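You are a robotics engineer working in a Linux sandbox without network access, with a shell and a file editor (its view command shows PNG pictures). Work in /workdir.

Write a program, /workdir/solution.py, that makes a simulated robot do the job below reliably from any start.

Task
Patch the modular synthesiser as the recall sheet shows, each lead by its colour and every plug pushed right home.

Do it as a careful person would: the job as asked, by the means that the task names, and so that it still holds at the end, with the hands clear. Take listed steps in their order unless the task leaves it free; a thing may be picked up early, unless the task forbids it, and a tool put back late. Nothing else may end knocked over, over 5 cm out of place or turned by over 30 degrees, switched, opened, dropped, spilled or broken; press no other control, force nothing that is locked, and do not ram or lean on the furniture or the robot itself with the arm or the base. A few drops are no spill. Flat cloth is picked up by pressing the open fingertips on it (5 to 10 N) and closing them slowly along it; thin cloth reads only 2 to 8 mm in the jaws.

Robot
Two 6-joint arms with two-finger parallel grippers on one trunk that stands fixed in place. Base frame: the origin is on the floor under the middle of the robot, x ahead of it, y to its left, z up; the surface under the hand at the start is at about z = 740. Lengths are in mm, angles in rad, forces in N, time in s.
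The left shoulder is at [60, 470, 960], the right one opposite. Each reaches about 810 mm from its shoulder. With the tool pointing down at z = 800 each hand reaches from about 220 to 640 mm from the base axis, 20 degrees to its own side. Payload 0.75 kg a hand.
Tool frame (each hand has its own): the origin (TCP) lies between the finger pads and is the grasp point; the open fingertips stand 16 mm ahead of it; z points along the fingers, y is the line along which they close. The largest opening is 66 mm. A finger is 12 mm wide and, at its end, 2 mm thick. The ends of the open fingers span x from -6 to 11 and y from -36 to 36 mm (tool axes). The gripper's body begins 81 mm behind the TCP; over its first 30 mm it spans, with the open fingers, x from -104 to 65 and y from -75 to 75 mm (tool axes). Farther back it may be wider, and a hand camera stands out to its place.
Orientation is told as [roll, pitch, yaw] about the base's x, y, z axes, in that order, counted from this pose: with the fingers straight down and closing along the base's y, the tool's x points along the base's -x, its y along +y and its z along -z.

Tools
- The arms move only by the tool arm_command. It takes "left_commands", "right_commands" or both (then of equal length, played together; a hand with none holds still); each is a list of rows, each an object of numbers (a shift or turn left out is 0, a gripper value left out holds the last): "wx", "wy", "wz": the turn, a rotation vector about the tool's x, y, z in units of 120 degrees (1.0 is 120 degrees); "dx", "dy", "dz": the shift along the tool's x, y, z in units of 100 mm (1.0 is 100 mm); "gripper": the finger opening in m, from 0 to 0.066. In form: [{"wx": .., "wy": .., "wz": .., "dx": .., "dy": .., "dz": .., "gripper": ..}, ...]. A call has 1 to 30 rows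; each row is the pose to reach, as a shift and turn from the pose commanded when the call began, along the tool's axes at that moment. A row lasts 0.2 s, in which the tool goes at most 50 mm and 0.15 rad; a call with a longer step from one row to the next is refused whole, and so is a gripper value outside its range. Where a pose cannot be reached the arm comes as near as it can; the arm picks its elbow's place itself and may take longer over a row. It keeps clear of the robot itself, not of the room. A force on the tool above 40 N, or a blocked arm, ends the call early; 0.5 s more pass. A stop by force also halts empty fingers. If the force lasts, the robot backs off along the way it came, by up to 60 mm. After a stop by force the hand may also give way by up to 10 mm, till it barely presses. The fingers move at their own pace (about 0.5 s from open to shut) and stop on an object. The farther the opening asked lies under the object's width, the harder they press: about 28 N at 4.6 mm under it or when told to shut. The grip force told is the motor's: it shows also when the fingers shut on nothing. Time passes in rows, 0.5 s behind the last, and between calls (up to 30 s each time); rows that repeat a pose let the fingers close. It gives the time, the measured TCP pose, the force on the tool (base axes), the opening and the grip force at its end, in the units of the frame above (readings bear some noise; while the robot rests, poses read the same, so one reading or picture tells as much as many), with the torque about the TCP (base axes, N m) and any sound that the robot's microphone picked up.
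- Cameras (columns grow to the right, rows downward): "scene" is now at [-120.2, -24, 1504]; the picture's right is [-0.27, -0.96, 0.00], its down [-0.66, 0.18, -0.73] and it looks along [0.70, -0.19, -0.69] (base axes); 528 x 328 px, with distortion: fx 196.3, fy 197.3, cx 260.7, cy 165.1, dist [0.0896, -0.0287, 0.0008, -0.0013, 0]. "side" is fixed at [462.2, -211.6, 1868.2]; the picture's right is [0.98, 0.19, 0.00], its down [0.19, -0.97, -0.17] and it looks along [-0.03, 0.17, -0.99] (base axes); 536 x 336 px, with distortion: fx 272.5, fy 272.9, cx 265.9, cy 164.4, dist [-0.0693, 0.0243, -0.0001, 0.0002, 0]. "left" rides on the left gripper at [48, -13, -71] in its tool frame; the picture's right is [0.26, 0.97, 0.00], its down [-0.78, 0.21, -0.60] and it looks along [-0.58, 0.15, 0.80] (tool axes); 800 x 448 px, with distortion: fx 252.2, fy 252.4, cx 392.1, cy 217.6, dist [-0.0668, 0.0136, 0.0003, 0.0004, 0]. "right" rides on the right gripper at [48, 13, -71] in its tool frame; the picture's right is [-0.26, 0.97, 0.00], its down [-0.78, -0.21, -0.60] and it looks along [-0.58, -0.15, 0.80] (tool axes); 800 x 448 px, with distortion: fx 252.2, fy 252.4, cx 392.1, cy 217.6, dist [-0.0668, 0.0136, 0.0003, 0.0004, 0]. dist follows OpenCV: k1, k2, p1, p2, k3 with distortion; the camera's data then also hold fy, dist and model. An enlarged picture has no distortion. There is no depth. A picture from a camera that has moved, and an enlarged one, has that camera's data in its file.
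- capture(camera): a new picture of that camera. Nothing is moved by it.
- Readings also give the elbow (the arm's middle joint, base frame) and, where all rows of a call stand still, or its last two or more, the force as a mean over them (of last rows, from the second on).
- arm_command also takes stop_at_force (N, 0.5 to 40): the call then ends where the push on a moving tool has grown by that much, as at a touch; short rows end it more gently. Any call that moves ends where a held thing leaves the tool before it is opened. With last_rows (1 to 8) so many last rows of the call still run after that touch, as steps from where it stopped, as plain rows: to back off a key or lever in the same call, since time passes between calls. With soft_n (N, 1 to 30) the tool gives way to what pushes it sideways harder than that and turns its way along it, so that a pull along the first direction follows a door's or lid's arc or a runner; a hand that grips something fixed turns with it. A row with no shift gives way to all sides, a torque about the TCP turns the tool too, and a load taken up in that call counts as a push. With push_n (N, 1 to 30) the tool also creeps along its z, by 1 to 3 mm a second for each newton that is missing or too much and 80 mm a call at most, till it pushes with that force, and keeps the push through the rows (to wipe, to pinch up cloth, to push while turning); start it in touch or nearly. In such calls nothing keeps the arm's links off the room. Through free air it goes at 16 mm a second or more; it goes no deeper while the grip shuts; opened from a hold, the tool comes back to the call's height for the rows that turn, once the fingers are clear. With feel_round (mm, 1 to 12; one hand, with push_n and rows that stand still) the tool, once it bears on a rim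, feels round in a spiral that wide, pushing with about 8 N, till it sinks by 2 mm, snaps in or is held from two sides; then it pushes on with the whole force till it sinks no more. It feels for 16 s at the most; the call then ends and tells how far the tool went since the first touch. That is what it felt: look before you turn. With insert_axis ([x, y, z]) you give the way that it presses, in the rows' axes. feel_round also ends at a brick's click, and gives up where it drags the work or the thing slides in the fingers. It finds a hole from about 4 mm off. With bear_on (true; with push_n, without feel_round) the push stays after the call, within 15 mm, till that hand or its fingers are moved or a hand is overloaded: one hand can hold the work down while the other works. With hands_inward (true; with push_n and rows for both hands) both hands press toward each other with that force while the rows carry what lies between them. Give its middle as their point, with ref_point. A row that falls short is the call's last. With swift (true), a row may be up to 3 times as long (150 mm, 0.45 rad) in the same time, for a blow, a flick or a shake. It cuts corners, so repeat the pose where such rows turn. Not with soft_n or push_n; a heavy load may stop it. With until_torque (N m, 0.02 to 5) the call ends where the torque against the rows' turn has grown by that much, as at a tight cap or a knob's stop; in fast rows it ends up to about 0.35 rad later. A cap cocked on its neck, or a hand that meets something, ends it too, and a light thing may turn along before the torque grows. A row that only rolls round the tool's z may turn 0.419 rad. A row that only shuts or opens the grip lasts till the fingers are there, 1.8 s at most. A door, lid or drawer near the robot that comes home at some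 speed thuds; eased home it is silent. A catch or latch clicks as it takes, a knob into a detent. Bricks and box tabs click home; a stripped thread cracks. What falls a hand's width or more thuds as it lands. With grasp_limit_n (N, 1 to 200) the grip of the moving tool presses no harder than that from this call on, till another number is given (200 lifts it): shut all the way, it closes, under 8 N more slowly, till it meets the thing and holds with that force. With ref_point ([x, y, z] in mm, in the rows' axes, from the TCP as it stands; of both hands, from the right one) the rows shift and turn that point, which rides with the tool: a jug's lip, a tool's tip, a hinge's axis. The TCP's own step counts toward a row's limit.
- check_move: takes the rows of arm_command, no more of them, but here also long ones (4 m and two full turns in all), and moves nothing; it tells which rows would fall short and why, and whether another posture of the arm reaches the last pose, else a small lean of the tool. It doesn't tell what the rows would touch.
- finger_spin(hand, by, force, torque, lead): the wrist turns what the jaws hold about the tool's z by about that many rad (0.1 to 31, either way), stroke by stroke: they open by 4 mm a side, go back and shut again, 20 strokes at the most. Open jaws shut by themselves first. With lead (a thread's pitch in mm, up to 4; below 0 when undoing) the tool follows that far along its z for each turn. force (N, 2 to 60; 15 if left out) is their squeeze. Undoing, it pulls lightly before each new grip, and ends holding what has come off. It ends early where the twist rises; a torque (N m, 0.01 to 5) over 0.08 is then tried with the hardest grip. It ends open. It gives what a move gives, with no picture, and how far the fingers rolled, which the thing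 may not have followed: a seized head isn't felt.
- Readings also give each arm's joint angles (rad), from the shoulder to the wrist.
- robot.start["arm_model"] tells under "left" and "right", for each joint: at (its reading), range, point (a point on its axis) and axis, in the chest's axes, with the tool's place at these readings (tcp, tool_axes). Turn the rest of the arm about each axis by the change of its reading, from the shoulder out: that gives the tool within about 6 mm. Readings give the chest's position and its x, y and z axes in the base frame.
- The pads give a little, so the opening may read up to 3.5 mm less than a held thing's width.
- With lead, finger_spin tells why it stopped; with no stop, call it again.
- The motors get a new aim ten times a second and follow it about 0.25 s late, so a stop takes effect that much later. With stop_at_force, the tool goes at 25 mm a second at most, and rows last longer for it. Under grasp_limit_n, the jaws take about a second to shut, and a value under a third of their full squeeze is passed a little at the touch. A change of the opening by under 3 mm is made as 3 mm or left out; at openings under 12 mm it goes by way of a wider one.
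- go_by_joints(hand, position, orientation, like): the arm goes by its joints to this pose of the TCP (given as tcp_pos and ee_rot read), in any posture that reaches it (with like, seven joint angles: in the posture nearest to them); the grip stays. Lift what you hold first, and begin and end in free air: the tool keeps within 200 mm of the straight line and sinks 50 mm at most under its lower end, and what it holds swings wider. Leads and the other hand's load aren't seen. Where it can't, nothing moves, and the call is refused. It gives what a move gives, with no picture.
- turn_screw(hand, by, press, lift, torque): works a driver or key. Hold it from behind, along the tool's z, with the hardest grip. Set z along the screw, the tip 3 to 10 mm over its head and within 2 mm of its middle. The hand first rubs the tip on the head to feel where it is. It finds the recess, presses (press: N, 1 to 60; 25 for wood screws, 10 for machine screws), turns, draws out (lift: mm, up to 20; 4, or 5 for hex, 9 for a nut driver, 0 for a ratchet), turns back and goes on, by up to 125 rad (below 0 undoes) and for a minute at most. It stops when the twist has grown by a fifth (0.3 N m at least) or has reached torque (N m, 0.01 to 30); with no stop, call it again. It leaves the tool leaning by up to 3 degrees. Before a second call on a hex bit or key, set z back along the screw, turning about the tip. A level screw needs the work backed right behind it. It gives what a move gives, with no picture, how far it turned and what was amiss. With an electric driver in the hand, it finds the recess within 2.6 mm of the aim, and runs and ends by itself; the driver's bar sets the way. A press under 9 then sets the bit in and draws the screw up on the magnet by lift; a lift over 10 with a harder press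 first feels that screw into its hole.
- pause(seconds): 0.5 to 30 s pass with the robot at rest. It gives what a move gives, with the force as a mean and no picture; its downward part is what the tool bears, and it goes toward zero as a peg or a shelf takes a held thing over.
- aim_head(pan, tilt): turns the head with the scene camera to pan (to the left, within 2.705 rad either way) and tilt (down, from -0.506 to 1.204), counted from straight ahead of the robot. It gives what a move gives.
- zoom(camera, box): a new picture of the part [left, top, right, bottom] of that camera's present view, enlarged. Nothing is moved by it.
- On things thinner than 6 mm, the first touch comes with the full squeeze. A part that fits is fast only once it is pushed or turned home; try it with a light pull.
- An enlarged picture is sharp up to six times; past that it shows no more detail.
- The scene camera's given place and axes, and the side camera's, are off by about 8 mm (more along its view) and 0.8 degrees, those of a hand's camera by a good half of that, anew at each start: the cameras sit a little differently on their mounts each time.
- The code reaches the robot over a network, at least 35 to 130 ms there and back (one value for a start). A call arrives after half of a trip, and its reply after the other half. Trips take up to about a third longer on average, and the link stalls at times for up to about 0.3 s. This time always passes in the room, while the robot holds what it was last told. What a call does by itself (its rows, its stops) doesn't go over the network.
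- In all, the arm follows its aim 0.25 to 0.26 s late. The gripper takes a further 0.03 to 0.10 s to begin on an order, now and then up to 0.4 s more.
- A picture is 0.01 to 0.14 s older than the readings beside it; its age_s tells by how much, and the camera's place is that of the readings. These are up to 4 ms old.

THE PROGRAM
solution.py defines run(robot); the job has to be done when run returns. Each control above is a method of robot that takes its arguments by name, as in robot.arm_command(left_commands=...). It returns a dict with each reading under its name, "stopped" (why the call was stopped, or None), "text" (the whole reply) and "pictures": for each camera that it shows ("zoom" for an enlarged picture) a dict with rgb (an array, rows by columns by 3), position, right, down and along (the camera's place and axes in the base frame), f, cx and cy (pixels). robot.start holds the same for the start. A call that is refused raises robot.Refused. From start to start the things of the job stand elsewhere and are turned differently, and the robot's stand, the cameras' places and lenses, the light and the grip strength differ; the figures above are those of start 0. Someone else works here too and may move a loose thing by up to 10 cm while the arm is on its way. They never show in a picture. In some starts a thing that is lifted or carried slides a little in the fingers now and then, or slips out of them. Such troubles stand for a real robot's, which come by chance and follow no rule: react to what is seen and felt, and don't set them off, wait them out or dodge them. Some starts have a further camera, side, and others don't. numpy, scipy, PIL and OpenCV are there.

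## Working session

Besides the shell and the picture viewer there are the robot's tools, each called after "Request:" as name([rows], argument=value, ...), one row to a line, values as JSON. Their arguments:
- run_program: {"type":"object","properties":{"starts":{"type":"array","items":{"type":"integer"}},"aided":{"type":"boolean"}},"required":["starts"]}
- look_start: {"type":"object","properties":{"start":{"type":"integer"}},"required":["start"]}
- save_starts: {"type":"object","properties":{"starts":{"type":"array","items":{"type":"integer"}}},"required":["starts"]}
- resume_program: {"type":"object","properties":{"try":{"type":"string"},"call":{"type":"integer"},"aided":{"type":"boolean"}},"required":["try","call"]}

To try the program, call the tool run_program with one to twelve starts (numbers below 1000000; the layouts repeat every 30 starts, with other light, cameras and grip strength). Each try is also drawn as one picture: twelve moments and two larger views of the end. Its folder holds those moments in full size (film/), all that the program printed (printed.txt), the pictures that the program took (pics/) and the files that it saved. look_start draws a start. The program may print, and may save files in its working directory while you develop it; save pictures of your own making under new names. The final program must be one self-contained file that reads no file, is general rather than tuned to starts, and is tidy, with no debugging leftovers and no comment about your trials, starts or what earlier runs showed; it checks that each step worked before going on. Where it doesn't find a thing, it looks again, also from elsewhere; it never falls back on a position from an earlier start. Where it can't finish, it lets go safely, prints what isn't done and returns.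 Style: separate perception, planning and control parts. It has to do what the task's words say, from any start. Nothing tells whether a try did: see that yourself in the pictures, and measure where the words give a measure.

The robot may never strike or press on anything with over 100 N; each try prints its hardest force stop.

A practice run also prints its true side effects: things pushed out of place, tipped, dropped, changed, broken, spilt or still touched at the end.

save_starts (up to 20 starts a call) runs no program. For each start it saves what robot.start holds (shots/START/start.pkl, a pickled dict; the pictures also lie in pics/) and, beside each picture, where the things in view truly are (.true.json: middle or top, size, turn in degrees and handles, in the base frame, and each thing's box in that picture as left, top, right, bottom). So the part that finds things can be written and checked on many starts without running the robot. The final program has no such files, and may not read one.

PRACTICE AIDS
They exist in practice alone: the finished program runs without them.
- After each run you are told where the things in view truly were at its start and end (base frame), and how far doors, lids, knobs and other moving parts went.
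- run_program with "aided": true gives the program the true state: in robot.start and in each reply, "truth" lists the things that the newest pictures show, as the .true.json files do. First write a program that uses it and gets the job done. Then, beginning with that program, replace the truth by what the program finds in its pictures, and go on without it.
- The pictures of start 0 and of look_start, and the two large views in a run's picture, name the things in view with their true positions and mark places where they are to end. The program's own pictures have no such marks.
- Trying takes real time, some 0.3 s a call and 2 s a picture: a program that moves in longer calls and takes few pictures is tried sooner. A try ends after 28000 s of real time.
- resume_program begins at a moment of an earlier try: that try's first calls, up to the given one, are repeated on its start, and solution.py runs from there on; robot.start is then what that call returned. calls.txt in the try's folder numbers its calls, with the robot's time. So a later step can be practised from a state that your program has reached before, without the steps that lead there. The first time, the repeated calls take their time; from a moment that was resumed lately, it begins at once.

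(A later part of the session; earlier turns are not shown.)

View /workdir/tmp/m.png

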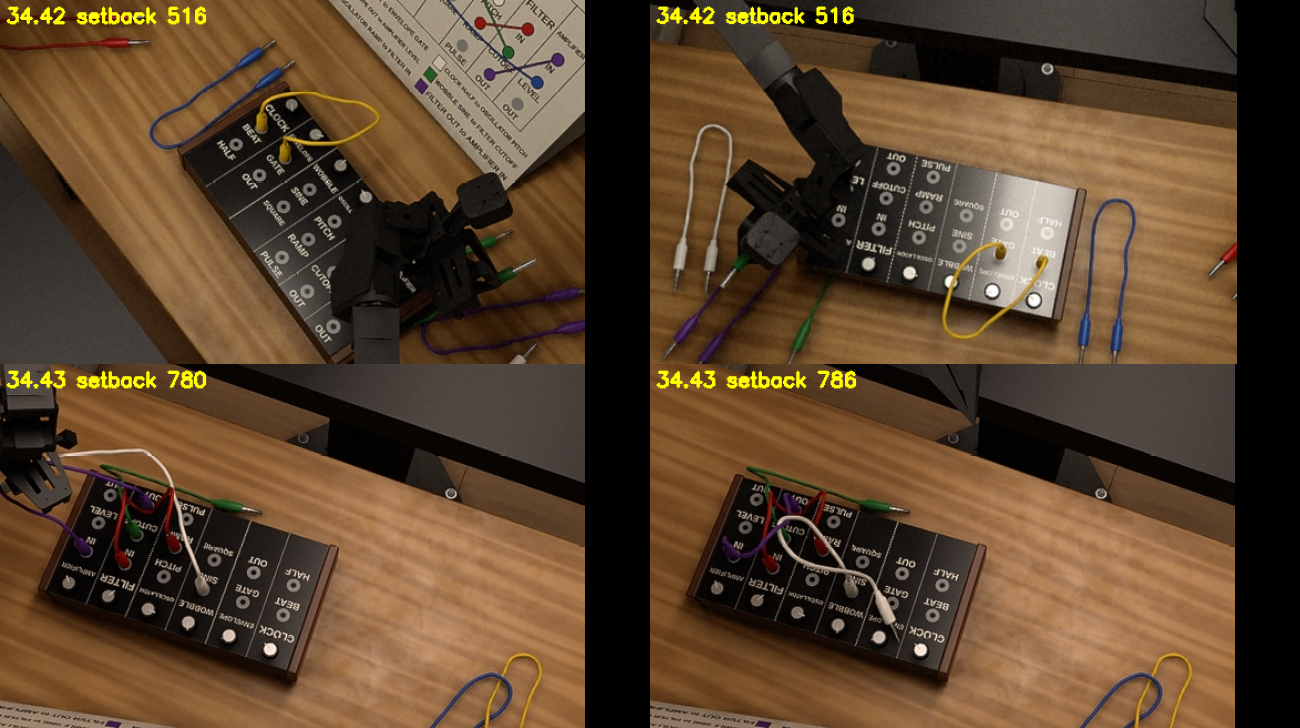

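```bash
cd /workdir && wc -l src/*.py dev/*.py && cat src/a_head.py src/b_arm.py src/c_view.py
```

```text
   125 src/a_head.py
    89 src/b_arm.py
    87 src/c_view.py
   202 src/d_panel.py
   301 src/e_plug.py
    59 src/f_sheet.py
   162 src/k_room.py
   219 src/l_plan.py
   178 src/m_rig.py
   186 src/n_job.py
   398 src/o_hands.py
   213 src/p_job.py
    10 dev/an9.py
    12 dev/balls.py
    21 dev/cam.py
    52 dev/dbg.py
    36 dev/desk.py
     4 dev/ed.py
    27 dev/ex10.py
    18 dev/ex11.py
    18 dev/ex12.py
    16 dev/ex13.py
    11 dev/ex14.py
    23 dev/ex15.py
    13 dev/ex16.py
    25 dev/ex17.py
    13 dev/ex18.py
    14 dev/ex19.py
    18 dev/ex2.py
    17 dev/ex3.py
    22 dev/ex4.py
    20 dev/ex5.py
    18 dev/ex6.py
    17 dev/ex7.py
    15 dev/ex8.py
    19 dev/ex9.py
    14 dev/fitchk.py
    86 dev/kin.py
     4 dev/lm.py
    27 dev/load.py
    59 dev/mock.py
    21 dev/mont.py
    49 dev/pan0.py
    25 dev/prof.py
    17 dev/recal0.py
    13 dev/resid.py
    19 dev/ring.py
    16 dev/ring2.py
    10 dev/sh.py
    11 dev/snap.py
    16 dev/uw.py
  3065 total
"""Patch the modular synthesiser as its recall sheet shows."""
import collections
import contextlib
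import functools
import itertools
import math
import time
from dataclasses import dataclass, field

import cv2
import numpy as np
from scipy import ndimage
from scipy.optimize import least_squares
from scipy.spatial.distance import cdist
from scipy.spatial.transform import Rotation

# --------------------------------------------------------------------------------------------------
# Geometry (mm, rad; a pose is a 4 x 4 matrix)
# --------------------------------------------------------------------------------------------------

UP = np.array([0.0, 0.0, 1.0])
FINGERS_DOWN = np.diag([-1.0, 1.0, -1.0])
deg = np.radians


def unit(v):
    v = np.asarray(v, float)
    return v / np.linalg.norm(v, axis=-1, keepdims=True)


def distance(a, b):
    return np.linalg.norm(np.subtract(a, b), axis=-1)


def angle_between(a, b):
    return np.arccos(np.clip(unit(a) @ unit(b), -1.0, 1.0))


def ramp(value, low, high):
    return np.clip((value - low) / (high - low), 0.0, 1.0)


def wrap(angle):
    return (angle + np.pi) % (2 * np.pi) - np.pi


def turn(vector):
    return cv2.Rodrigues(np.asarray(vector, float))[0]


def turn_vector(matrix):
    return Rotation.from_matrix(matrix).as_rotvec()


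def turn_y(angle):
    c, s = math.cos(angle), math.sin(angle)
    return np.array([[c, 0.0, s], [0.0, 1.0, 0.0], [-s, 0.0, c]])


def turn_z(angle):
    c, s = math.cos(angle), math.sin(angle)
    return np.array([[c, -s, 0.0], [s, c, 0.0], [0.0, 0.0, 1.0]])


def turn_onto(a, b):
    """The smallest rotation that takes direction a to direction b."""
    axis = np.cross(unit(a), unit(b))
    return turn(axis / max(np.linalg.norm(axis), 1e-9) * angle_between(a, b))


def basis(axis):
    """Some right-handed axes whose third one is this."""
    x, y, z = axis
    side = np.array([-y, x, 0.0] if abs(z) < 0.9 else [0.0, -z, y])
    a, b, c = side = side / math.hypot(*side)
    return np.array([side, [y * c - z * b, z * a - x * c, x * b - y * a], axis]).T


def pose(axes=np.eye(3), place=(0.0, 0.0, 0.0)):
    matrix = np.eye(4)
    matrix[:3, :3], matrix[:3, 3] = axes, place
    return matrix


def inverse(matrix):
    return pose(matrix[:3, :3].T, -matrix[:3, :3].T @ matrix[:3, 3])


def apply(matrix, points):
    return np.asarray(points, float) @ matrix[:3, :3].T + matrix[:3, 3]


def shifted(matrix, shift):
    return pose(matrix[:3, :3], matrix[:3, 3] + shift)


def nudge(six):
    return pose(turn(six[:3]), six[3:])


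def blend(a, b, share):
    between = turn_vector(a[:3, :3].T @ b[:3, :3])
    return pose(a[:3, :3] @ turn(between * share), a[:3, 3] + (b[:3, 3] - a[:3, 3]) * share)


def mean_pose(matrices):
    matrices = np.array(matrices)
    return pose(Rotation.from_matrix(matrices[:, :3, :3]).mean().as_matrix(), matrices[:, :3, 3].mean(axis=0))


def gap_between(a, b):
    """Distance and angle between two poses."""
    cosine = (np.trace(a[:3, :3].T @ b[:3, :3]) - 1) / 2
    return distance(a[:3, 3], b[:3, 3]), np.arccos(np.clip(cosine, -1.0, 1.0))


def heading(azimuth):
    return np.array([np.cos(azimuth), np.sin(azimuth), 0.0])


def tool_axes(azimuth, tilt, roll):
    """Axes of a tool that leans from straight down toward an azimuth, and is rolled about its fingers."""
    return turn_z(azimuth) @ turn_y(-tilt) @ FINGERS_DOWN @ turn_z(roll)


# --------------------------------------------------------------------------------------------------
# Arm model
# --------------------------------------------------------------------------------------------------

SIDES = ("left", "right")
UPPER_ARM, UPPER_ARM_BEND = np.hypot(300.0, 60.0), np.arctan2(60.0, 300.0)
FOREARM, WRIST_TO_TCP = 300.0, 199.7


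def told_pose(reply, side):
    """A tool's pose as the readings tell it."""
    return pose(Rotation.from_euler("xyz", reply[f"{side}_ee_rot"]).as_matrix() @ FINGERS_DOWN, reply[f"{side}_tcp_pos"])


class ArmModel:
    """Kinematics of one arm: as its motors read it, and as it truly stands once calibrated."""

    # joint offsets, turn and shift of the shoulder, turn and shift of the camera on its mount
    ERROR_SPREAD = np.r_[deg([1.5, 1.0, 1.0, 4.0, 3.0, 2.0]), deg([0.7, 0.7, 0.1]), [2.0] * 3,
                         deg([0.6] * 3), [4.0, 3.0, 5.0]]

    def __init__(self, side, start):
        told = start["arm_model"][side]
        self.side = side
        self.sign = -1 if side == "left" else 1
        self.shoulder = np.add(start["chest position"], told["point"][1])
        self.low, self.high = np.delete(np.array(told["range"]), 2, axis=0).T
        self.lens = View(start["pictures"][side])
        self.told_mount = inverse(told_pose(start, side)) @ self.lens.told
        self.set_errors(np.zeros(len(self.ERROR_SPREAD)))

    def set_errors(self, errors):
        self.errors = errors
        self.offsets = errors[:6]
        self.base = pose(place=self.shoulder) @ nudge(errors[6:12]) @ pose(place=-self.shoulder)
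        self.mount = nudge(errors[12:18]) @ self.told_mount

    def chain(self, joints):
        """Elbow, wrist and tool pose of an ideal arm."""
        waist = turn_z(self.sign * joints[0])
        elbow = self.shoulder + (waist @ turn_y(joints[1] + UPPER_ARM_BEND))[:, 2] * UPPER_ARM
        forearm = waist @ turn_y(joints[1] + joints[2])
        wrist = elbow + forearm[:, 2] * FOREARM
        axes = forearm @ turn_z(self.sign * joints[3]) @ turn_y(joints[4]) @ turn_z(self.sign * joints[5])
        return elbow, wrist, pose(axes, wrist + axes[:, 2] * WRIST_TO_TCP)

    def read_pose(self, joints):
        return self.chain(joints)[2]

    def true_pose(self, joints):
        return self.base @ self.chain(joints + self.offsets)[2]

    def true_camera(self, told_camera, joints):
        told = self.read_pose(joints) @ self.told_mount
        return told_camera @ inverse(told) @ self.true_pose(joints) @ self.mount

    def posture(self, tool, margin=0.08):
        """The joint readings that truly put the tool at this pose, or None if they lie too near a limit."""
        tool = inverse(self.base) @ tool
        x, y, z = tool[:3, 3] - tool[:3, 2] * WRIST_TO_TCP - self.shoulder
        span = math.hypot(x, y, z)
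        if not 60.0 < span < UPPER_ARM + FOREARM - 1.0:
            return None
        waist, slope = math.atan2(y, x), math.atan2(math.hypot(x, y), z)
        lift = slope - math.acos((UPPER_ARM ** 2 + span ** 2 - FOREARM ** 2) / (2 * UPPER_ARM * span)) - UPPER_ARM_BEND
        fore = slope + math.acos((FOREARM ** 2 + span ** 2 - UPPER_ARM ** 2) / (2 * FOREARM * span))
        rest = (turn_z(waist) @ turn_y(fore)).T @ tool[:3, :3]
        joints = np.array([self.sign * waist, lift, fore - lift, self.sign * math.atan2(rest[1, 2], rest[0, 2]),
                           math.acos(min(max(rest[2, 2], -1.0), 1.0)),
                           self.sign * math.atan2(rest[2, 1], -rest[2, 0])]) - self.offsets
        return joints if self.margin(joints) > margin else None

    def margin(self, joints):
        """How far the posture is from the joints' stops, a stretched elbow, a straight wrist and an upturned hand."""
        return min((joints - self.low).min(), (self.high - joints).min(), joints[2] - UPPER_ARM_BEND - 0.2,
                   joints[4] - 0.12, joints[4] + self.offsets[4] - 0.12, np.pi - abs(joints[3] + joints[5]))

    def line(self, joints, target, margin=0.02):
        """The postures along a straight line to a true pose, or None if the arm can't follow it."""
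        here, path = self.true_pose(joints), [joints]
        shift, angle = gap_between(here, target)
        count = int(max(shift / 12.0, angle / 0.08)) + 1
        for step in range(count):
            path.append(self.posture(blend(here, target, (step + 1) / count), margin))
            if path[-1] is None or np.abs(path[-1] - path[-2]).max() > 0.5:
                return None
        return path[1:]


# --------------------------------------------------------------------------------------------------
# Perception: pictures
# --------------------------------------------------------------------------------------------------

class View:
    """A picture with its lens and the pose of its camera (x right, y down, z along the view)."""

    def __init__(self, picture):
        self.rgb = np.array(picture["rgb"], np.float32, order="C")
        self.size = np.array(self.rgb.shape[1::-1])
        self.focal = np.array([picture["f"], picture.get("fy") or picture["f"]], float)
        self.centre = np.array([picture["cx"], picture["cy"]], float)
        self.bend = np.zeros(5) if picture.get("dist") is None else np.asarray(picture["dist"], float)
        u, _, v = np.linalg.svd(np.c_[picture["right"], picture["down"], picture["along"]])
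        self.told = pose(u @ v, picture["position"])
        self.camera = self.told
        self.joints = self.told_mount = None

    @property
    def eye(self):
        return self.camera[:3, 3]

    def project(self, points, camera=None):
        """Pixels of points; those behind the camera land far outside the picture."""
        local = apply(inverse(self.camera if camera is None else camera), points)
        depth = np.maximum(local[..., 2], 1e-3)
        x, y = np.clip(local[..., 0] / depth, -4, 4), np.clip(local[..., 1] / depth, -4, 4)
        k1, k2, p1, p2, k3 = self.bend
        r = np.minimum(x * x + y * y, 5.0)
        gain = 1 + r * (k1 + r * (k2 + r * k3))
        bent = np.stack([x * gain + 2 * p1 * x * y + p2 * (r + 2 * x * x),
                         y * gain + p1 * (r + 2 * y * y) + 2 * p2 * x * y], axis=-1)
        return np.where(local[..., 2:] > 1.0, bent * self.focal + self.centre, -1e4)

    def rays(self, pixels):
        pixels = np.asarray(pixels, float)
        lens = np.array([[self.focal[0], 0, self.centre[0]], [0, self.focal[1], self.centre[1]], [0, 0, 1]])
        flat = cv2.undistortPointsIter(pixels.reshape(-1, 1, 2), lens, self.bend, None, None,
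                                       (cv2.TERM_CRITERIA_COUNT, 30, 0)).reshape(-1, 2)
        return unit(np.c_[flat, np.ones(len(flat))] @ self.camera[:3, :3].T).reshape(pixels.shape[:-1] + (3,))

    def on_level(self, pixels, height):
        rays = self.rays(pixels)
        return self.eye + rays * ((height - self.eye[2]) / np.minimum(rays[..., 2:], -1e-6))

    def shows(self, points, border=0.0):
        pixels = self.project(points)
        return np.all((pixels >= border) & (pixels <= self.size - 1 - border), axis=-1)

    def scale_at(self, point):
        """Pixels to the millimetre at this point."""
        return self.focal[0] / max((point - self.eye) @ self.camera[:3, 2], 1.0)

    def zoom_box(self, camera, points, margin):
        """The part of the picture that holds these points, with a margin in mm, from another place of the camera."""
        pixels, size = self.project(points, camera), self.size
        spare = margin * self.focal[0] / distance(points, camera[:3, 3]).min()
        low, high = np.clip(pixels.min(axis=0) - spare, 0, size), np.clip(pixels.max(axis=0) + spare, 0, size)
        half = size * np.clip(((high - low) / size).max(), 1 / 6, 1.0) / 2
        middle = np.clip((low + high) / 2, half, size - half)
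        return [int(edge) for edge in np.r_[middle - half, middle + half].round()]

    def blank(self, frame, half_x, half_y):
        """Blackens a rectangle on the x-y plane of a frame."""
        steps = np.linspace(-1.0, 1.0, 40)
        pixels = self.project(apply(frame, [(x * half_x, y * half_y, 0.0) for x in steps for y in steps]))
        if len(pixels := pixels[pixels[:, 0] > -1e4]):
            cv2.fillConvexPoly(self.rgb, cv2.convexHull(pixels.astype(np.int32)), (0, 0, 0))

    def flatten(self, image, frame, xs, ys):
        """The image as it lies on the x-y plane of a frame; rows follow xs, columns follow ys."""
        grid = np.stack(np.broadcast_arrays(xs[:, None], ys[None, :], 0.0), axis=-1)
        return sample(image, self.project(apply(frame, grid)))


def sample(image, pixels):
    """Image values at pixels (an array of two or three dimensions); zero outside the image."""
    pixels = np.asarray(pixels, np.float32)
    if pixels.ndim == 2:
        return sample(image, pixels[None])[0]
    return cv2.remap(image, pixels[..., 0], pixels[..., 1], cv2.INTER_LINEAR)


def peak_offset(before, at, after):
    return (after - before) / np.maximum(2 * (2 * at - before - after), 1e-9)
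```

```bash
cd /workdir && cat src/d_panel.py
```

```text
# --------------------------------------------------------------------------------------------------
# Perception: the synthesiser's panel
# --------------------------------------------------------------------------------------------------
# The panel frame lies on the panel between the middle jacks: x to the back, y to the left, z up.

TABLE_Z, PANEL_Z = 740.0, 800.0
COLUMN_PITCH, ROW_PITCH = 56.0, 43.0
RING_INNER, RING_OUTER = 3.68, 9.04
MODULES = {"CLOCK": ("BEAT", "HALF"), "ENVELOPE": ("GATE", "OUT"), "WOBBLE": ("SINE", "SQUARE"),
           "OSCILLATOR": ("PITCH", "RAMP", "PULSE"), "FILTER": ("IN", "CUTOFF", "OUT"),
           "AMPLIFIER": ("IN", "LEVEL", "OUT")}
JACK_NAMES = [f"{module} {jack}" for module, jacks in MODULES.items() for jack in jacks]
JACK_CELLS = np.array([(row, column) for column, jacks in enumerate(MODULES.values()) for row in range(len(jacks))])
JACKS = np.c_[(1 - JACK_CELLS[:, 0]) * ROW_PITCH, (2.5 - JACK_CELLS[:, 1]) * COLUMN_PITCH, np.zeros(len(JACK_CELLS))]

# The end of an open finger as its hand's camera sees it, in the tool frame.
FINGER_TIP = np.array([0.0, 33.0, 16.0])
FINGER_OUTLINE = np.array([(10.4, 58.0, -14.0), (8.4, 33.2, 16.0), (-1.3, 32.8, 15.0), (-5.4, 32.8, -14.0)])


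def find_rings(view, frame, half_x, half_y, step, least):
    """Jack rings on the x-y plane of a frame, as rows of x, y and likeness."""
    xs, ys = np.arange(-half_x, half_x, step), np.arange(-half_y, half_y, step)
    flat = view.flatten(view.rgb.mean(axis=2), frame, xs, ys)
    half = int(12.0 / step)
    radius = np.hypot(*np.mgrid[-half:half + 1, -half:half + 1]) * step
    ring = np.clip((radius - RING_INNER) / step + 0.5, 0, 1) * np.clip((RING_OUTER - radius) / step + 0.5, 0, 1)
    match = cv2.matchTemplate(flat, ring.astype(np.float32), cv2.TM_CCOEFF_NORMED)
    variance = cv2.blur(flat * flat, ring.shape) - cv2.blur(flat, ring.shape) ** 2
    hole, rim, ground = (cv2.filter2D(flat, -1, (part / part.sum()).astype(np.float32))
                         for part in (radius < 2.3, np.abs(radius - 6.3) < 1.5, np.abs(radius - 11.5) < 1.0))
    match[((variance < 16.0) | (rim - hole < 0.3 * (rim - ground)))[half:-half, half:-half]] = 0.0
    peaks = (match == ndimage.maximum_filter(match, 2 * half)) & (match > least)
    i, j = np.nonzero(peaks[1:-1, 1:-1])
    i, j = i + 1, j + 1
    x = xs[i + half] + step * peak_offset(match[i - 1, j], match[i, j], match[i + 1, j])
    y = ys[j + half] + step * peak_offset(match[i, j - 1], match[i, j], match[i, j + 1])
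    return np.c_[x, y, match[i, j]]


def grow_lattice(points, first, second):
    """Row and column numbers of the points that lie on the lattice through two neighbours in a row."""
    across = points[second] - points[first]
    down = np.array([across[1], -across[0]]) * ROW_PITCH / COLUMN_PITCH
    cells = (points - points[first]) @ np.linalg.inv(np.array([down, across]))
    members = np.zeros(len(points), bool)
    for span in (1, 2, 3, 5, 5):
        whole = np.round(cells)
        members = (distance(cells, whole) < 0.22) & (np.abs(whole) <= [2, span]).all(axis=1)
        if members.sum() >= 6 and (np.unique(whole[members, 0], return_counts=True)[1] >= 2).sum() >= 2:
            mapping = cv2.findHomography(points[members], whole[members])[0]
            if mapping is not None:
                cells = cv2.perspectiveTransform(points[None], mapping)[0]
    members &= distance(cells, np.round(cells)) < 0.1
    return np.flatnonzero(members), np.round(cells[members]).astype(int)


def name_rings(points):
    """Pairs of ring and jack numbers, if the rings fit the panel's layout in one way only."""
    best = (0, 0, [])
    for first, second in itertools.permutations(range(len(points)), 2):
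        across = points[second] - points[first]
        if not (0.7 * COLUMN_PITCH < -across[1] < 1.3 * COLUMN_PITCH and abs(across[0]) < 0.55 * -across[1]):
            continue
        rings, cells = grow_lattice(points, first, second)
        fits = [np.argwhere(((cells + shift)[:, None] == JACK_CELLS[None]).all(axis=2))
                for shift in itertools.product(range(3), range(5))]
        fits.sort(key=len, reverse=True)
        if len(fits[0]) > best[0]:
            best = (len(fits[0]), len(fits[1]), [(rings[ring], jack) for ring, jack in fits[0]])
    return np.array(best[2]) if best[0] >= 9 and best[0] > best[1] else None


def fit_camera(view, points, pixels, camera):
    def errors(six):
        return (view.project(points, camera @ nudge(six)) - pixels).ravel()
    fit = least_squares(errors, np.zeros(6), loss="soft_l1", f_scale=0.3, x_scale=[0.01] * 3 + [2.0] * 3)
    return camera @ nudge(fit.x), np.sqrt(np.mean(fit.fun ** 2))


@dataclass
class PanelSighting:
    view: View
    jacks: np.ndarray
    pixels: np.ndarray
    camera_on_panel: np.ndarray

    def ring_colours(self):
        angles = np.linspace(0, 2 * np.pi, 12, endpoint=False)
        spots = JACKS[self.jacks][:, None] + 6.3 * np.c_[np.cos(angles), np.sin(angles), 0 * angles]
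        return sample(self.view.rgb, self.view.project(spots.reshape(-1, 3), self.camera_on_panel))


def grey_tint(sightings):
    """The colour cast of a camera, from the jacks' grey rings."""
    colours = np.vstack([sighting.ring_colours() for sighting in sightings]) + 4.0
    return np.median(colours / colours[:, 1:2], axis=0).astype(np.float32)


def sight_panel(view):
    """Where the camera stands over the panel, from the jack rings; None if too few of them show."""
    frame = pose(place=[450.0, 0.0, PANEL_Z])
    rings = find_rings(view, frame, 280.0, 380.0, 1.0, 0.52)
    rings = rings[np.argsort(-rings[:, 2])[:30]]
    pairs = name_rings(rings[:, :2])
    if pairs is None:
        return None
    jacks, found = pairs[:, 1], apply(frame, rings[pairs[:, 0]] * [1, 1, 0])
    frame = pose(place=found.mean(axis=0) - JACKS[jacks].mean(axis=0))
    camera, _ = fit_camera(view, JACKS[jacks], view.project(found), inverse(frame) @ view.camera)
    for _ in range(2):
        frame = view.camera @ inverse(camera)
        rings = find_rings(view, frame, 65.0, 162.0, 0.5, 0.7) * [1, 1, 0]
        near, jacks = np.nonzero(distance(rings[:, None], JACKS[None]) < 3.0)
        if len(jacks) < 8:
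            return None
        pixels = view.project(apply(frame, rings[near]))
        camera, error = fit_camera(view, JACKS[jacks], pixels, camera)
    return PanelSighting(view, jacks, pixels, camera) if error < 0.002 * view.focal[0] else None


def find_fingertips(views, mount):
    """The open fingers' tips in the tool frame, and their pixels: they stay dark in all of a hand's views."""
    image = np.percentile([np.log(view.rgb.mean(axis=2) + 8.0) for view in views], 80, axis=0).astype(np.float32)
    found = []
    for mirror in ([1, -1, 1], [1, 1, 1]):
        tip, wedge = views[0].project(FINGER_TIP * mirror, mount), np.ones((164, 164), np.float32)
        corners = views[0].project(FINGER_OUTLINE * mirror, mount) - tip
        cv2.fillConvexPoly(wedge, np.round((corners * 4 + 81.5) * 16).astype(np.int32), 0.0, shift=4)
        match = cv2.matchTemplate(cv2.getRectSubPix(image, (141, 141), tuple(map(float, tip))),
                                  cv2.resize(wedge, (41, 41), interpolation=cv2.INTER_AREA), cv2.TM_CCOEFF_NORMED)
        i, j = np.add(np.unravel_index(np.argmax(match[1:-1, 1:-1]), (99, 99)), 1)
        if match[i, j] > 0.75:
            found.append((FINGER_TIP * mirror,
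                          tip - 50 + [j + peak_offset(*match[i, j - 1:j + 2]), i + peak_offset(*match[i - 1:i + 2, j])]))
    return found


def calibrate(arms, sightings):
    """Fits both arms' errors and the panel's place to the sightings; returns the panel frame and the misfits."""
    count = len(ArmModel.ERROR_SPREAD)
    tips = [(arm, sightings[side][0].view, *found) for side, arm in arms.items()
            for found in find_fingertips([sighting.view for sighting in sightings[side]], arm.mount)]
    seen = [(arms[side], sighting) for side in arms for sighting in sightings[side]]
    guess = np.mean([(s.view.camera @ inverse(s.camera_on_panel))[:2, 3] for _, s in seen], axis=0)

    def unpack(values):
        for number, arm in enumerate(arms.values()):
            arm.set_errors(values[3 + number * count:][:count] * ArmModel.ERROR_SPREAD)
        return pose(turn_z(values[2] / 100), [guess[0] + values[0], guess[1] + values[1], PANEL_Z])

    def misfits(values):
        panel, rows = unpack(values), []
        for arm, sighting in seen:
            truly = inverse(panel) @ arm.true_camera(sighting.view.told, sighting.view.joints)
            slip = truly @ inverse(sighting.camera_on_panel)
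            spin = (slip[[2, 0, 1], [1, 2, 0]] - slip[[1, 2, 0], [2, 0, 1]]) / 2
            rows.append(np.r_[spin / deg(0.15), slip[:3, 3] / 0.7])
        return np.array(rows)

    def errors(values):
        return np.concatenate([misfits(values).ravel(), values[3:]]
                              + [(view.project(tip, arm.mount) - pixel) / 0.7 for arm, view, tip, pixel in tips])

    start = np.concatenate([np.zeros(3)] + [arm.errors / ArmModel.ERROR_SPREAD for arm in arms.values()])
    fit = least_squares(errors, start, loss="soft_l1", f_scale=2.0)
    return unpack(fit.x), np.sqrt((misfits(fit.x) ** 2).mean(axis=1))


def fit_jack(view, panel, jack, reaches=(3.0, 2.0, 1.0, 0.5)):
    """The middle of a jack from the edges of its ring, and the share of those edges that show."""
    angles = np.linspace(0, 2 * np.pi, 48, endpoint=False)
    radial = np.tile(np.c_[np.cos(angles), np.sin(angles), 0 * angles] @ panel[:3, :3].T, (2, 1))
    radius = np.repeat([RING_OUTER, RING_INNER], len(angles))[:, None]
    rising = np.repeat([-1.0, 1.0], len(angles))[:, None]
    image = cv2.GaussianBlur(view.rgb.mean(axis=2), (0, 0), 0.8)
    expected = apply(panel, JACKS[jack])
    rings = find_rings(view, pose(panel[:3, :3], expected), 26.0, 26.0, 0.5, 0.45)
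    if not len(rings):
        return expected, 0.0
    middle = expected + panel[:3, :2] @ rings[np.argmax(rings[:, 2]), :2]
    scale = view.scale_at(middle)
    for reach in reaches:
        pixels = view.project(middle + radius * radial)
        along = view.project(middle + radius * radial + 0.1 * np.cross(UP, radial)) - pixels
        normals = unit(np.c_[-along[:, 1], along[:, 0]])
        steps = np.arange(-1, 1.01, 0.05) * max(0.5 * reach * scale, 2.0)
        lines = pixels[:, None] + steps[None, :, None] * normals[:, None]
        step = rising * (sample(image, lines + normals[:, None]) - sample(image, lines - normals[:, None]))
        best, rows = 1 + np.argmax(step[:, 1:-1], axis=1), np.arange(len(step))
        fine = np.clip(peak_offset(*(step[rows, best + k] for k in (-1, 0, 1))), -1, 1)
        edges = pixels + (steps[best] + fine * (steps[1] - steps[0]))[:, None] * normals
        weights = ramp(step[rows, best], 3.0, 12.0)

        def misfits(place):
            return np.sum((view.project(place + radius * radial) - edges) * normals, axis=1) / scale

        middle = least_squares(lambda place: np.r_[weights * misfits(place) / (0.1 * reach), (place - expected)[2] / 2.0],
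                               middle, loss="cauchy").x
    return middle, np.mean((np.abs(misfits(middle)) < 0.2) & (weights > 0.3))
```

```bash
cd /workdir && cat src/e_plug.py
```

```text
# --------------------------------------------------------------------------------------------------
# Perception: colours and plugs
# --------------------------------------------------------------------------------------------------

# hue in degrees, its tolerance, least saturation
HUES = {"red": (-3.0, 12.0, 0.7), "yellow": (-56.0, 9.0, 0.95), "green": (-127.0, 25.0, 0.35),
        "blue": (148.0, 22.0, 0.5), "purple": (85.0, 22.0, 0.33)}
COLOURS = (*HUES, "white")

# A plug's outline: distance from the pin's tip, radius.
PIN_LENGTH, PIN_RADIUS, BARREL_END, BARREL_RADIUS, PLUG_LENGTH = 29.4, 3.0, 61.8, 7.0, 74.0
CABLE_LENGTH, CABLE_BEND = 345.0, 34.0
GOOD_FIT = 0.55  # the least share of a plug's outline that has to lie on edges in the picture
PROFILE = np.array([(0.0, 1.8), (1.5, PIN_RADIUS), (PIN_LENGTH, PIN_RADIUS), (PIN_LENGTH, 6.05), (30.9, BARREL_RADIUS),
                    (BARREL_END, BARREL_RADIUS), (65.6, 4.4), (PLUG_LENGTH, 3.3)])


def hue_and_saturation(logs):
    """Hue and saturation from the logarithms of red, green and blue; both are free of brightness."""
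    red, blue = logs[..., 0] - logs[..., 1], logs[..., 2] - logs[..., 1]
    u, v = red - blue / 2, blue * np.sqrt(0.75)
    return np.arctan2(v, u), np.hypot(u, v)


def likeness(rgb, colour):
    """How much pixels look like a lead of this colour, from 0 to 1."""
    angle, saturation = hue_and_saturation(np.log(np.asarray(rgb, np.float32) + 4.0))
    brightest = np.max(rgb, axis=-1)
    if colour == "white":
        return ramp(saturation, 0.3, 0.15) * ramp(brightest, 70.0, 130.0)
    hue, tolerance, least = HUES[colour]
    off = np.abs(wrap(angle - deg(hue))) / deg(tolerance)
    return ramp(off, 1.4, 0.8) * ramp(saturation, 0.8 * least, 1.1 * least) * ramp(brightest, 14.0, 26.0)


@dataclass
class Plug:
    """A plug's pin tip, and its axis from the tip toward the cable."""
    tip: np.ndarray
    axis: np.ndarray

    def at(self, along):
        return self.tip + np.multiply.outer(along, self.axis)

    def moved(self, matrix):
        return Plug(apply(matrix, self.tip), matrix[:3, :3] @ self.axis)

    def varied(self, five):
        """The plug shifted, and tilted about its barrel."""
        axis = unit(basis(self.axis) @ [five[3], five[4], 1.0])
        return Plug(self.at(40.0) + five[:3] - 40.0 * axis, axis)


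# Where a plug's outline is traced: along both its sides, and round three rims (distance, radius, facing, angles).
SIDE_SPOTS = np.r_[np.arange(4.0, 25.0, 3.0), np.arange(32.0, 61.0, 2.4), 62.7, 63.7, 64.7, 68.0, 70.5, 73.0]
RIMS = ((*PROFILE[0], -1, deg([-50, -20, 20, 50])), (*PROFILE[3], -1, deg([-65, -55, -45, -35, 35, 45, 55, 65])),
        (*PROFILE[-1], 1, deg([-45, -15, 15, 45])))
OUTLINE_SPOTS = np.concatenate([SIDE_SPOTS, SIDE_SPOTS] + [np.full(len(rim[3]), rim[0]) for rim in RIMS])
ON_PIN = OUTLINE_SPOTS < PIN_LENGTH


def plug_outline(plug, eye):
    """Points of the plug's outline as seen from the eye, and the outward directions there."""
    along, radius = np.tile(SIDE_SPOTS, 2), np.tile(np.interp(SIDE_SPOTS, *PROFILE.T), 2)
    slope = (np.interp(along + 0.1, *PROFILE.T) - radius) / 0.1
    depth = (plug.tip - eye) @ plug.axis
    away = plug.tip - eye - depth * plug.axis
    cosine = np.clip((slope * (depth + along) - radius) / np.linalg.norm(away), -0.95, 0.95)
    sine = np.sqrt(1 - cosine ** 2) * np.repeat([1, -1], len(SIDE_SPOTS))
    away, side = unit(away), unit(np.cross(plug.axis, away))
    radial = np.outer(cosine, away) + np.outer(sine, side)
    points, outward = [plug.at(along) + radius[:, None] * radial], [radial - np.outer(slope, plug.axis)]
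    for rim_along, rim_radius, facing, angles in RIMS:
        radial = np.outer(np.cos(angles), away * -facing * np.sign(depth + rim_along)) + np.outer(np.sin(angles), side)
        points.append(plug.at(rim_along) + rim_radius * radial)
        normal = np.cross(np.cross(plug.axis, radial), points[-1] - eye)
        outward.append(normal * facing * np.sign(normal @ plug.axis)[:, None])
    return np.vstack(points), unit(np.vstack(outward))


class EdgeFinder:
    """Finds what may be a plug's edges in a view, near those of a guess."""

    def __init__(self, view, colour):
        self.view = view
        self.image = cv2.GaussianBlur(np.sqrt(view.rgb + 4.0), (0, 0), 0.8)
        self.colour = colour
        self.rarity = 0.0 if colour == "white" else 0.8  # walls, paper and pins look white too

    def find(self, plug, reach):
        """For each point of the outline its pixel, its normal, and the offsets (mm) and strengths of some edges."""
        points, outward = plug_outline(plug, self.view.eye)
        pixels = self.view.project(points)
        along = self.view.project(points + 0.1 * np.cross(unit(points - self.view.eye), outward)) - pixels
        along /= np.maximum(np.linalg.norm(along, axis=1, keepdims=True), 1e-9)
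        normals = np.c_[along[:, 1], -along[:, 0]]
        normals *= np.sign(np.sum(normals * (self.view.project(points + 0.1 * outward) - pixels), axis=1))[:, None]
        scale = self.view.scale_at(plug.at(40.0))
        inset, half = max(round(2.6 * scale), 4), math.ceil(2 * max(reach * scale, 2.0))
        steps = np.arange(-half - inset, half + inset + 1) / 2
        lines = pixels[:, None] + steps[None, :, None] * normals[:, None]
        spread = np.where(np.arange(len(points)) < 2 * len(SIDE_SPOTS), 0.5, 0.2)[:, None, None] * scale * along[:, None]
        profile = np.mean([sample(self.image, lines + share * spread) for share in (-1.5, -0.5, 0.5, 1.5)], axis=0)

        def beside(values, offset):
            return values[:, inset + offset:len(steps) - inset + offset]

        step = np.linalg.norm(beside(profile, 2) - beside(profile, -2), axis=2)
        like = likeness(np.maximum(profile ** 2 - 4.0, 0.0), self.colour)
        inside, outside = np.maximum(beside(like, -inset), beside(like, -inset // 2)), beside(like, max(inset // 2, 4))
        unlike_inside, unlike_outside = 1.0 - self.rarity * inside, 1.0 - self.rarity * outside
        fitting = np.select([ON_PIN[:, None], OUTLINE_SPOTS[:, None] == PLUG_LENGTH],
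                            [0.6 * unlike_inside * unlike_outside, 0.6 * inside], (0.3 + 0.7 * inside) * unlike_outside)
        peaks = (step[:, 1:-1] >= step[:, :-2]) & (step[:, 1:-1] > step[:, 2:])
        strength = (ramp(step, 0.25, 1.2) * fitting)[:, 1:-1] * peaks * self.view.shows(points, 3.0)[:, None]
        places = steps[inset + 1:-inset - 1] + peak_offset(step[:, :-2], step[:, 1:-1], step[:, 2:]).clip(-1, 1) / 2
        best = np.argsort(-strength, axis=1)[:, :5]
        return pixels, normals / scale, np.take_along_axis(places, best, 1) / scale, np.take_along_axis(strength, best, 1)


def linearised(plug, errors):
    """The errors of a plug, and their slopes along its five freedoms."""
    now = errors(plug)
    return now, np.array([(errors(plug.varied(step)) - now) / step.sum() for step in np.diag([0.01] * 3 + [0.0002] * 2)]).T


def fit_plug(view, colour, guess, prior, reaches=(4.0, 3.0, 1.5), with_pin=True):
    """Draws a guess onto the plug's edges; returns the plug and the share of its outline that lies on edges."""
    finder, plug, counted = EdgeFinder(view, colour), guess, ~ON_PIN | with_pin
    finest = max(0.11, 0.35 / view.scale_at(plug.at(40.0)))
    for reach in reaches:
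        pixels, normals, offsets, strengths = finder.find(plug, reach)
        strengths *= counted[:, None]
        _, slopes = linearised(plug, lambda p: np.sum((view.project(plug_outline(p, view.eye)[0]) - pixels) * normals, axis=1))
        misfit, pulls = linearised(plug, prior)
        stiffness = pulls.T @ pulls
        scatter = np.linalg.cholesky(np.linalg.inv(slopes.T @ slopes / len(slopes) / (0.25 * reach) ** 2 + stiffness))
        moves = np.random.default_rng(0).normal(size=(150, 5)) @ scatter.T * np.linspace(0.0, 1.3, 150)[:, None]
        for noise in np.r_[np.geomspace(max(0.1 * reach, finest), finest, 6), finest, finest]:
            support = strengths * np.exp(-0.5 * ((offsets - (moves @ slopes.T)[..., None]) / (1.5 * noise)) ** 2)
            weights = support / (support.sum(axis=2, keepdims=True) + 0.08) / (1.5 * noise) ** 2
            moves = np.linalg.solve((slopes.T * weights.sum(axis=2)[:, None]) @ slopes + stiffness,
                                    ((weights * offsets).sum(axis=2) @ slopes - misfit @ pulls)[..., None])[..., 0]
        best = np.argmax(np.log(support.sum(axis=2) + 0.08).sum(axis=1) - 0.5 * ((moves @ pulls.T + misfit) ** 2).sum(axis=1))
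        plug = plug.varied(moves[best])
    shown = view.shows(plug_outline(plug, view.eye)[0], 3.0) & counted
    return plug, ramp(support[best].sum(axis=1), 0.03, 0.2).sum() / max(shown.sum(), counted.sum() / 2)


def plug_pattern():
    """Spots round a plug's barrel (along, across) and how their colour speaks for or against it."""
    parts = [(np.arange(33, 60, 3.7), (-4.5, -1.5, 1.5, 4.5), 1.0), (np.arange(64, 84, 3), (0,), 0.3),
             (np.arange(32, 62, 5), (-10.5, 10.5), -0.8), (np.arange(68, 82, 4), (-7.5, 7.5), -0.3),
             ((18, 21.5, 25), (-5.5, 5.5), -0.4), ((10, 15, 20, 25), (0,), -0.2)]
    spots = [(along - 45.0, across, weight / len(alongs) / len(acrosses))
             for alongs, acrosses, weight in parts for along in alongs for across in acrosses]
    return np.array(spots)[:, :2], np.array(spots)[:, 2]


def sketch_plugs(view, colour, frame, half_x, half_y):
    """Rough plugs that lie on the x-y plane of a frame, found by their colour; the likeliest first."""
    xs, ys = np.arange(-half_x, half_x), np.arange(-half_y, half_y)
    flat = view.flatten(likeness(view.rgb, colour).astype(np.float32), frame, xs, ys)
    thick = cv2.blur(flat, (7, 7)) - 0.7 * cv2.blur(flat, (41, 41))
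    places = np.argwhere(thick[::2, ::2] > 0.3) * 2
    places = places[np.argsort(-thick[tuple(places.T)])[:4000]]
    if not len(places):
        return []
    flat, (spots, weights), angles = cv2.GaussianBlur(flat, (0, 0), 1.0), plug_pattern(), deg(np.arange(0, 360, 7.5))
    merits = np.array([sample(flat, (places[:, None] + spots @ turn_z(-angle)[:2, :2])[..., ::-1]) @ weights for angle in angles])
    found, best = [], merits.max(axis=0)
    while best.max() > 0.8 and len(found) < 4:
        place, angle = places[np.argmax(best)], angles[np.argmax(merits[:, np.argmax(best)])]
        axis = frame[:3, :3] @ heading(angle)
        found.append(Plug(apply(frame, [*(place + [xs[0], ys[0]]), 0.0]) - 45.0 * axis, axis))
        best[(np.abs((places - place) @ turn_z(angle)[:2, :2]) < [35.0, 11.0]).all(axis=1)] = 0.0
    return found


def near_guess(guess, shift, tilt):
    """A prior that holds a plug's barrel within about so many mm, and its axis within so many rad, of a guess."""
    return lambda plug: np.r_[(plug.at(45.0) - guess.at(45.0)) / shift, (plug.axis - guess.axis) / tilt]


def in_fingers(tool, held, shift, tilt):
    """A prior that holds a plug midway between the fingers, and near a given place in the tool frame."""
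    def errors(plug):
        plug = plug.moved(into)
        return np.r_[(plug.at(spot) - held.at(spot) * [1, 0, 1]) / [shift, 0.5, shift],
                     (plug.axis - held.axis * [1, 0, 1]) / [tilt, 0.012, tilt]]
    into, spot = inverse(tool), grip_spot(held)
    return errors


def grip_spot(held):
    """How far from its tip the fingers hold a plug that is given in the tool frame."""
    return held.tip[0] / -held.axis[0]


def lying_plugs(view, colour, middle, half):
    """The plugs of a colour that lie on a level top, within so many mm (x, y) of a place on it."""
    plugs = []
    for guess in sketch_plugs(view, colour, pose(place=middle + BARREL_RADIUS * UP), *half):
        plug, share = fit_plug(view, colour, guess, near_guess(guess, np.array([5.0, 5.0, 1.0]), np.array([0.2, 0.2, 0.04])))
        if share > GOOD_FIT:
            plugs.append(plug)
    return plugs


def outline_kernels():
    """Weights over a plug's picture (1 mm cells) for edges along it, for edges across it, and for its colour."""
    along, across = np.mgrid[-3:88, -9:10].astype(float)
    radius = np.interp(along, *PROFILE.T, left=-9.0, right=2.6)
    side, barrel = np.exp(-(np.abs(across) - radius) ** 2), (along > 33) & (along < 62) & (np.abs(across) < 5)
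    ends = np.exp(-(along - PIN_LENGTH) ** 2) * (np.abs(across) < 7) + np.exp(-along ** 2) * (np.abs(across) < 3)
    return side / side.sum(), 0.4 * ends / ends.sum() - 0.5 * barrel / barrel.sum(), 0.6 * barrel / barrel.sum()


def outlined_plugs(view, colour, guess, doubt):
    """Rough plugs round a guess, found by their edges; the likeliest first."""
    side = unit(np.cross(guess.at(45.0) - view.eye, guess.axis))
    frame = pose(np.c_[guess.axis, side, np.cross(guess.axis, side)], guess.at(45.0))
    image = cv2.GaussianBlur(view.rgb, (0, 0), max(0.4 * view.scale_at(guess.at(45.0)), 0.5))
    images = np.sqrt(image + 4.0), likeness(image, colour).astype(np.float32)
    sizes = np.exp(np.linspace(-1, 1, 5) * min(doubt / distance(view.eye, guess.at(45.0)), 0.4))
    reach, kernels, found = round(1.6 * doubt + 6), outline_kernels(), []
    xs, ys = np.arange(-48.0 - reach, 43.0 + reach), np.arange(-9.0 - reach, 10.0 + reach)
    for angle, size in itertools.product(deg(np.linspace(-1, 1, 11) * (12.0 + doubt / 2)), sizes):
        turned = frame @ pose(turn_z(angle))
        flat, like = (view.flatten(image, turned, size * xs, size * ys) for image in images)
        layers = [ramp(np.linalg.norm(np.gradient(flat, axis=axis), axis=2), 0.1, 0.6) for axis in (1, 0)] + [like]
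        merits = sum(cv2.matchTemplate(layer.astype(np.float32), kernel.astype(np.float32), cv2.TM_CCORR)
                     for layer, kernel in zip(layers, kernels))
        spot = np.subtract(np.unravel_index(np.argmax(merits), merits.shape), reach)
        barrel = view.eye + (apply(turned, [*size * spot, 0.0]) - view.eye) / size
        found.append((merits.max(), Plug(barrel - 45.0 * turned[:3, 0], turned[:3, 0])))
    plugs = []
    for _, plug in sorted(found, key=lambda item: -item[0]):
        if all(distance(plug.at(45.0), other.at(45.0)) > 8.0 for other in plugs):
            plugs.append(plug)
    return plugs[:4]


def find_plug(view, colour, guess, doubt):
    """The plug within about so many mm of a guess, and how well it fits."""
    plug, share = fit_plug(view, colour, guess, near_guess(guess, doubt, 0.03 * doubt))
    if share > 0.8 or (share > GOOD_FIT and doubt < 5.0):
        return plug, share
    fits = [fit_plug(view, colour, rough, near_guess(rough, doubt, 0.4), (5.0, 4.0, 3.0, 1.5))
            for rough in outlined_plugs(view, colour, guess, doubt)]
    return max([(plug, share + 0.03)] + fits, key=lambda fit: fit[1])


def standing_plug(view, colour, mouth):
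    """The plug of this colour that stands in a jack, home or not; None if it does not show there."""
    fits = []
    for proud in (0.0, 6.0, 12.0, 18.0, 24.0):
        guess = Plug(mouth + (proud - PIN_LENGTH) * UP, UP)
        fits.append(fit_plug(view, colour, guess, near_guess(guess, np.array([0.7, 0.7, 4.0]), 0.02), (4.0, 1.5), False))
    plug, share = max(fits, key=lambda fit: fit[1])
    note(f"standing {colour} {share:.2f}", plug.at(PIN_LENGTH) - mouth, np.degrees(plug.axis[:2]))
    return plug if share > GOOD_FIT else None


def lead_marks(view, colours, middle, half):
    """Where each lead lies on the desk, as points, and for each pair the area in which the second lies across the first."""
    frame, (xs, ys) = pose(place=[*middle[:2], TABLE_Z + 4.0]), (np.arange(-size, size) for size in half)
    masks = {colour: (view.flatten(likeness(view.rgb, colour).astype(np.float32), frame, xs, ys) > 0.5).astype(np.uint8)
             for colour in colours}
    disc = cv2.getStructuringElement(cv2.MORPH_ELLIPSE, (15, 15))
    bridged = {colour: cv2.morphologyEx(mask, cv2.MORPH_CLOSE, disc) for colour, mask in masks.items()}
    points = {colour: apply(frame, np.insert(np.argwhere(mask[::2, ::2]) * 2.0 - half, 2, 0.0, axis=1))
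              for colour, mask in masks.items()}
    return points, collections.Counter({(under, over): int((bridged[under] & masks[over]).sum())
                                        for under, over in itertools.permutations(colours, 2)})


def moved_panel(view, panel, seated):
    """The panel's new frame, if its free jacks and seated plugs fit another place clearly better than the known one."""
    rings = apply(panel, find_rings(view, panel, 200.0, 300.0, 1.0, 0.55) * [1, 1, 0])
    free = [jack for jack in range(len(JACKS)) if jack not in seated]
    frames = np.array([panel] + [pose(axes, ring - axes @ JACKS[jack]) for yaw in deg(np.arange(-40.0, 40.0, 1.5))
                                 for axes in [panel[:3, :3] @ turn_z(yaw)] for ring in rings for jack in free])
    if len(rings) < 2:
        return None
    places = np.einsum("fij,nj->fni", frames[:, :3, :3], JACKS) + frames[:, None, :3, 3]
    gaps = distance(places[:, free, None], rings)
    merits = ramp(gaps.min(axis=2), 7.0, 4.0).sum(axis=1)
    for jack, colour in seated.items():
        merits += likeness(sample(view.rgb, view.project(places[:, jack] + 16.0 * UP)), colour)
    best = np.argmax(merits)
    rivals = merits[distance(places, places[best]).max(axis=1) > 25.0]
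    jacks, found = np.nonzero(gaps[best] < 5.0)
    note(f"panel check {merits[0]:.1f} best {merits[best]:.1f} rival {rivals.max(initial=0):.1f} rings {len(jacks)}", (frames[best] - panel)[:3, 3])
    if len(jacks) < 2 or merits[best] < max(merits[0] + 2.5, rivals.max(initial=0.0) + 1.5):
        return None
    known, seen = JACKS[free][jacks], rings[found]
    yaw = np.angle(np.vdot((known - known.mean(axis=0)) @ [1, 1j, 0], (seen - seen.mean(axis=0)) @ [1, 1j, 0]))
    return pose(turn_z(yaw), seen.mean(axis=0) - turn_z(yaw) @ known.mean(axis=0))
```

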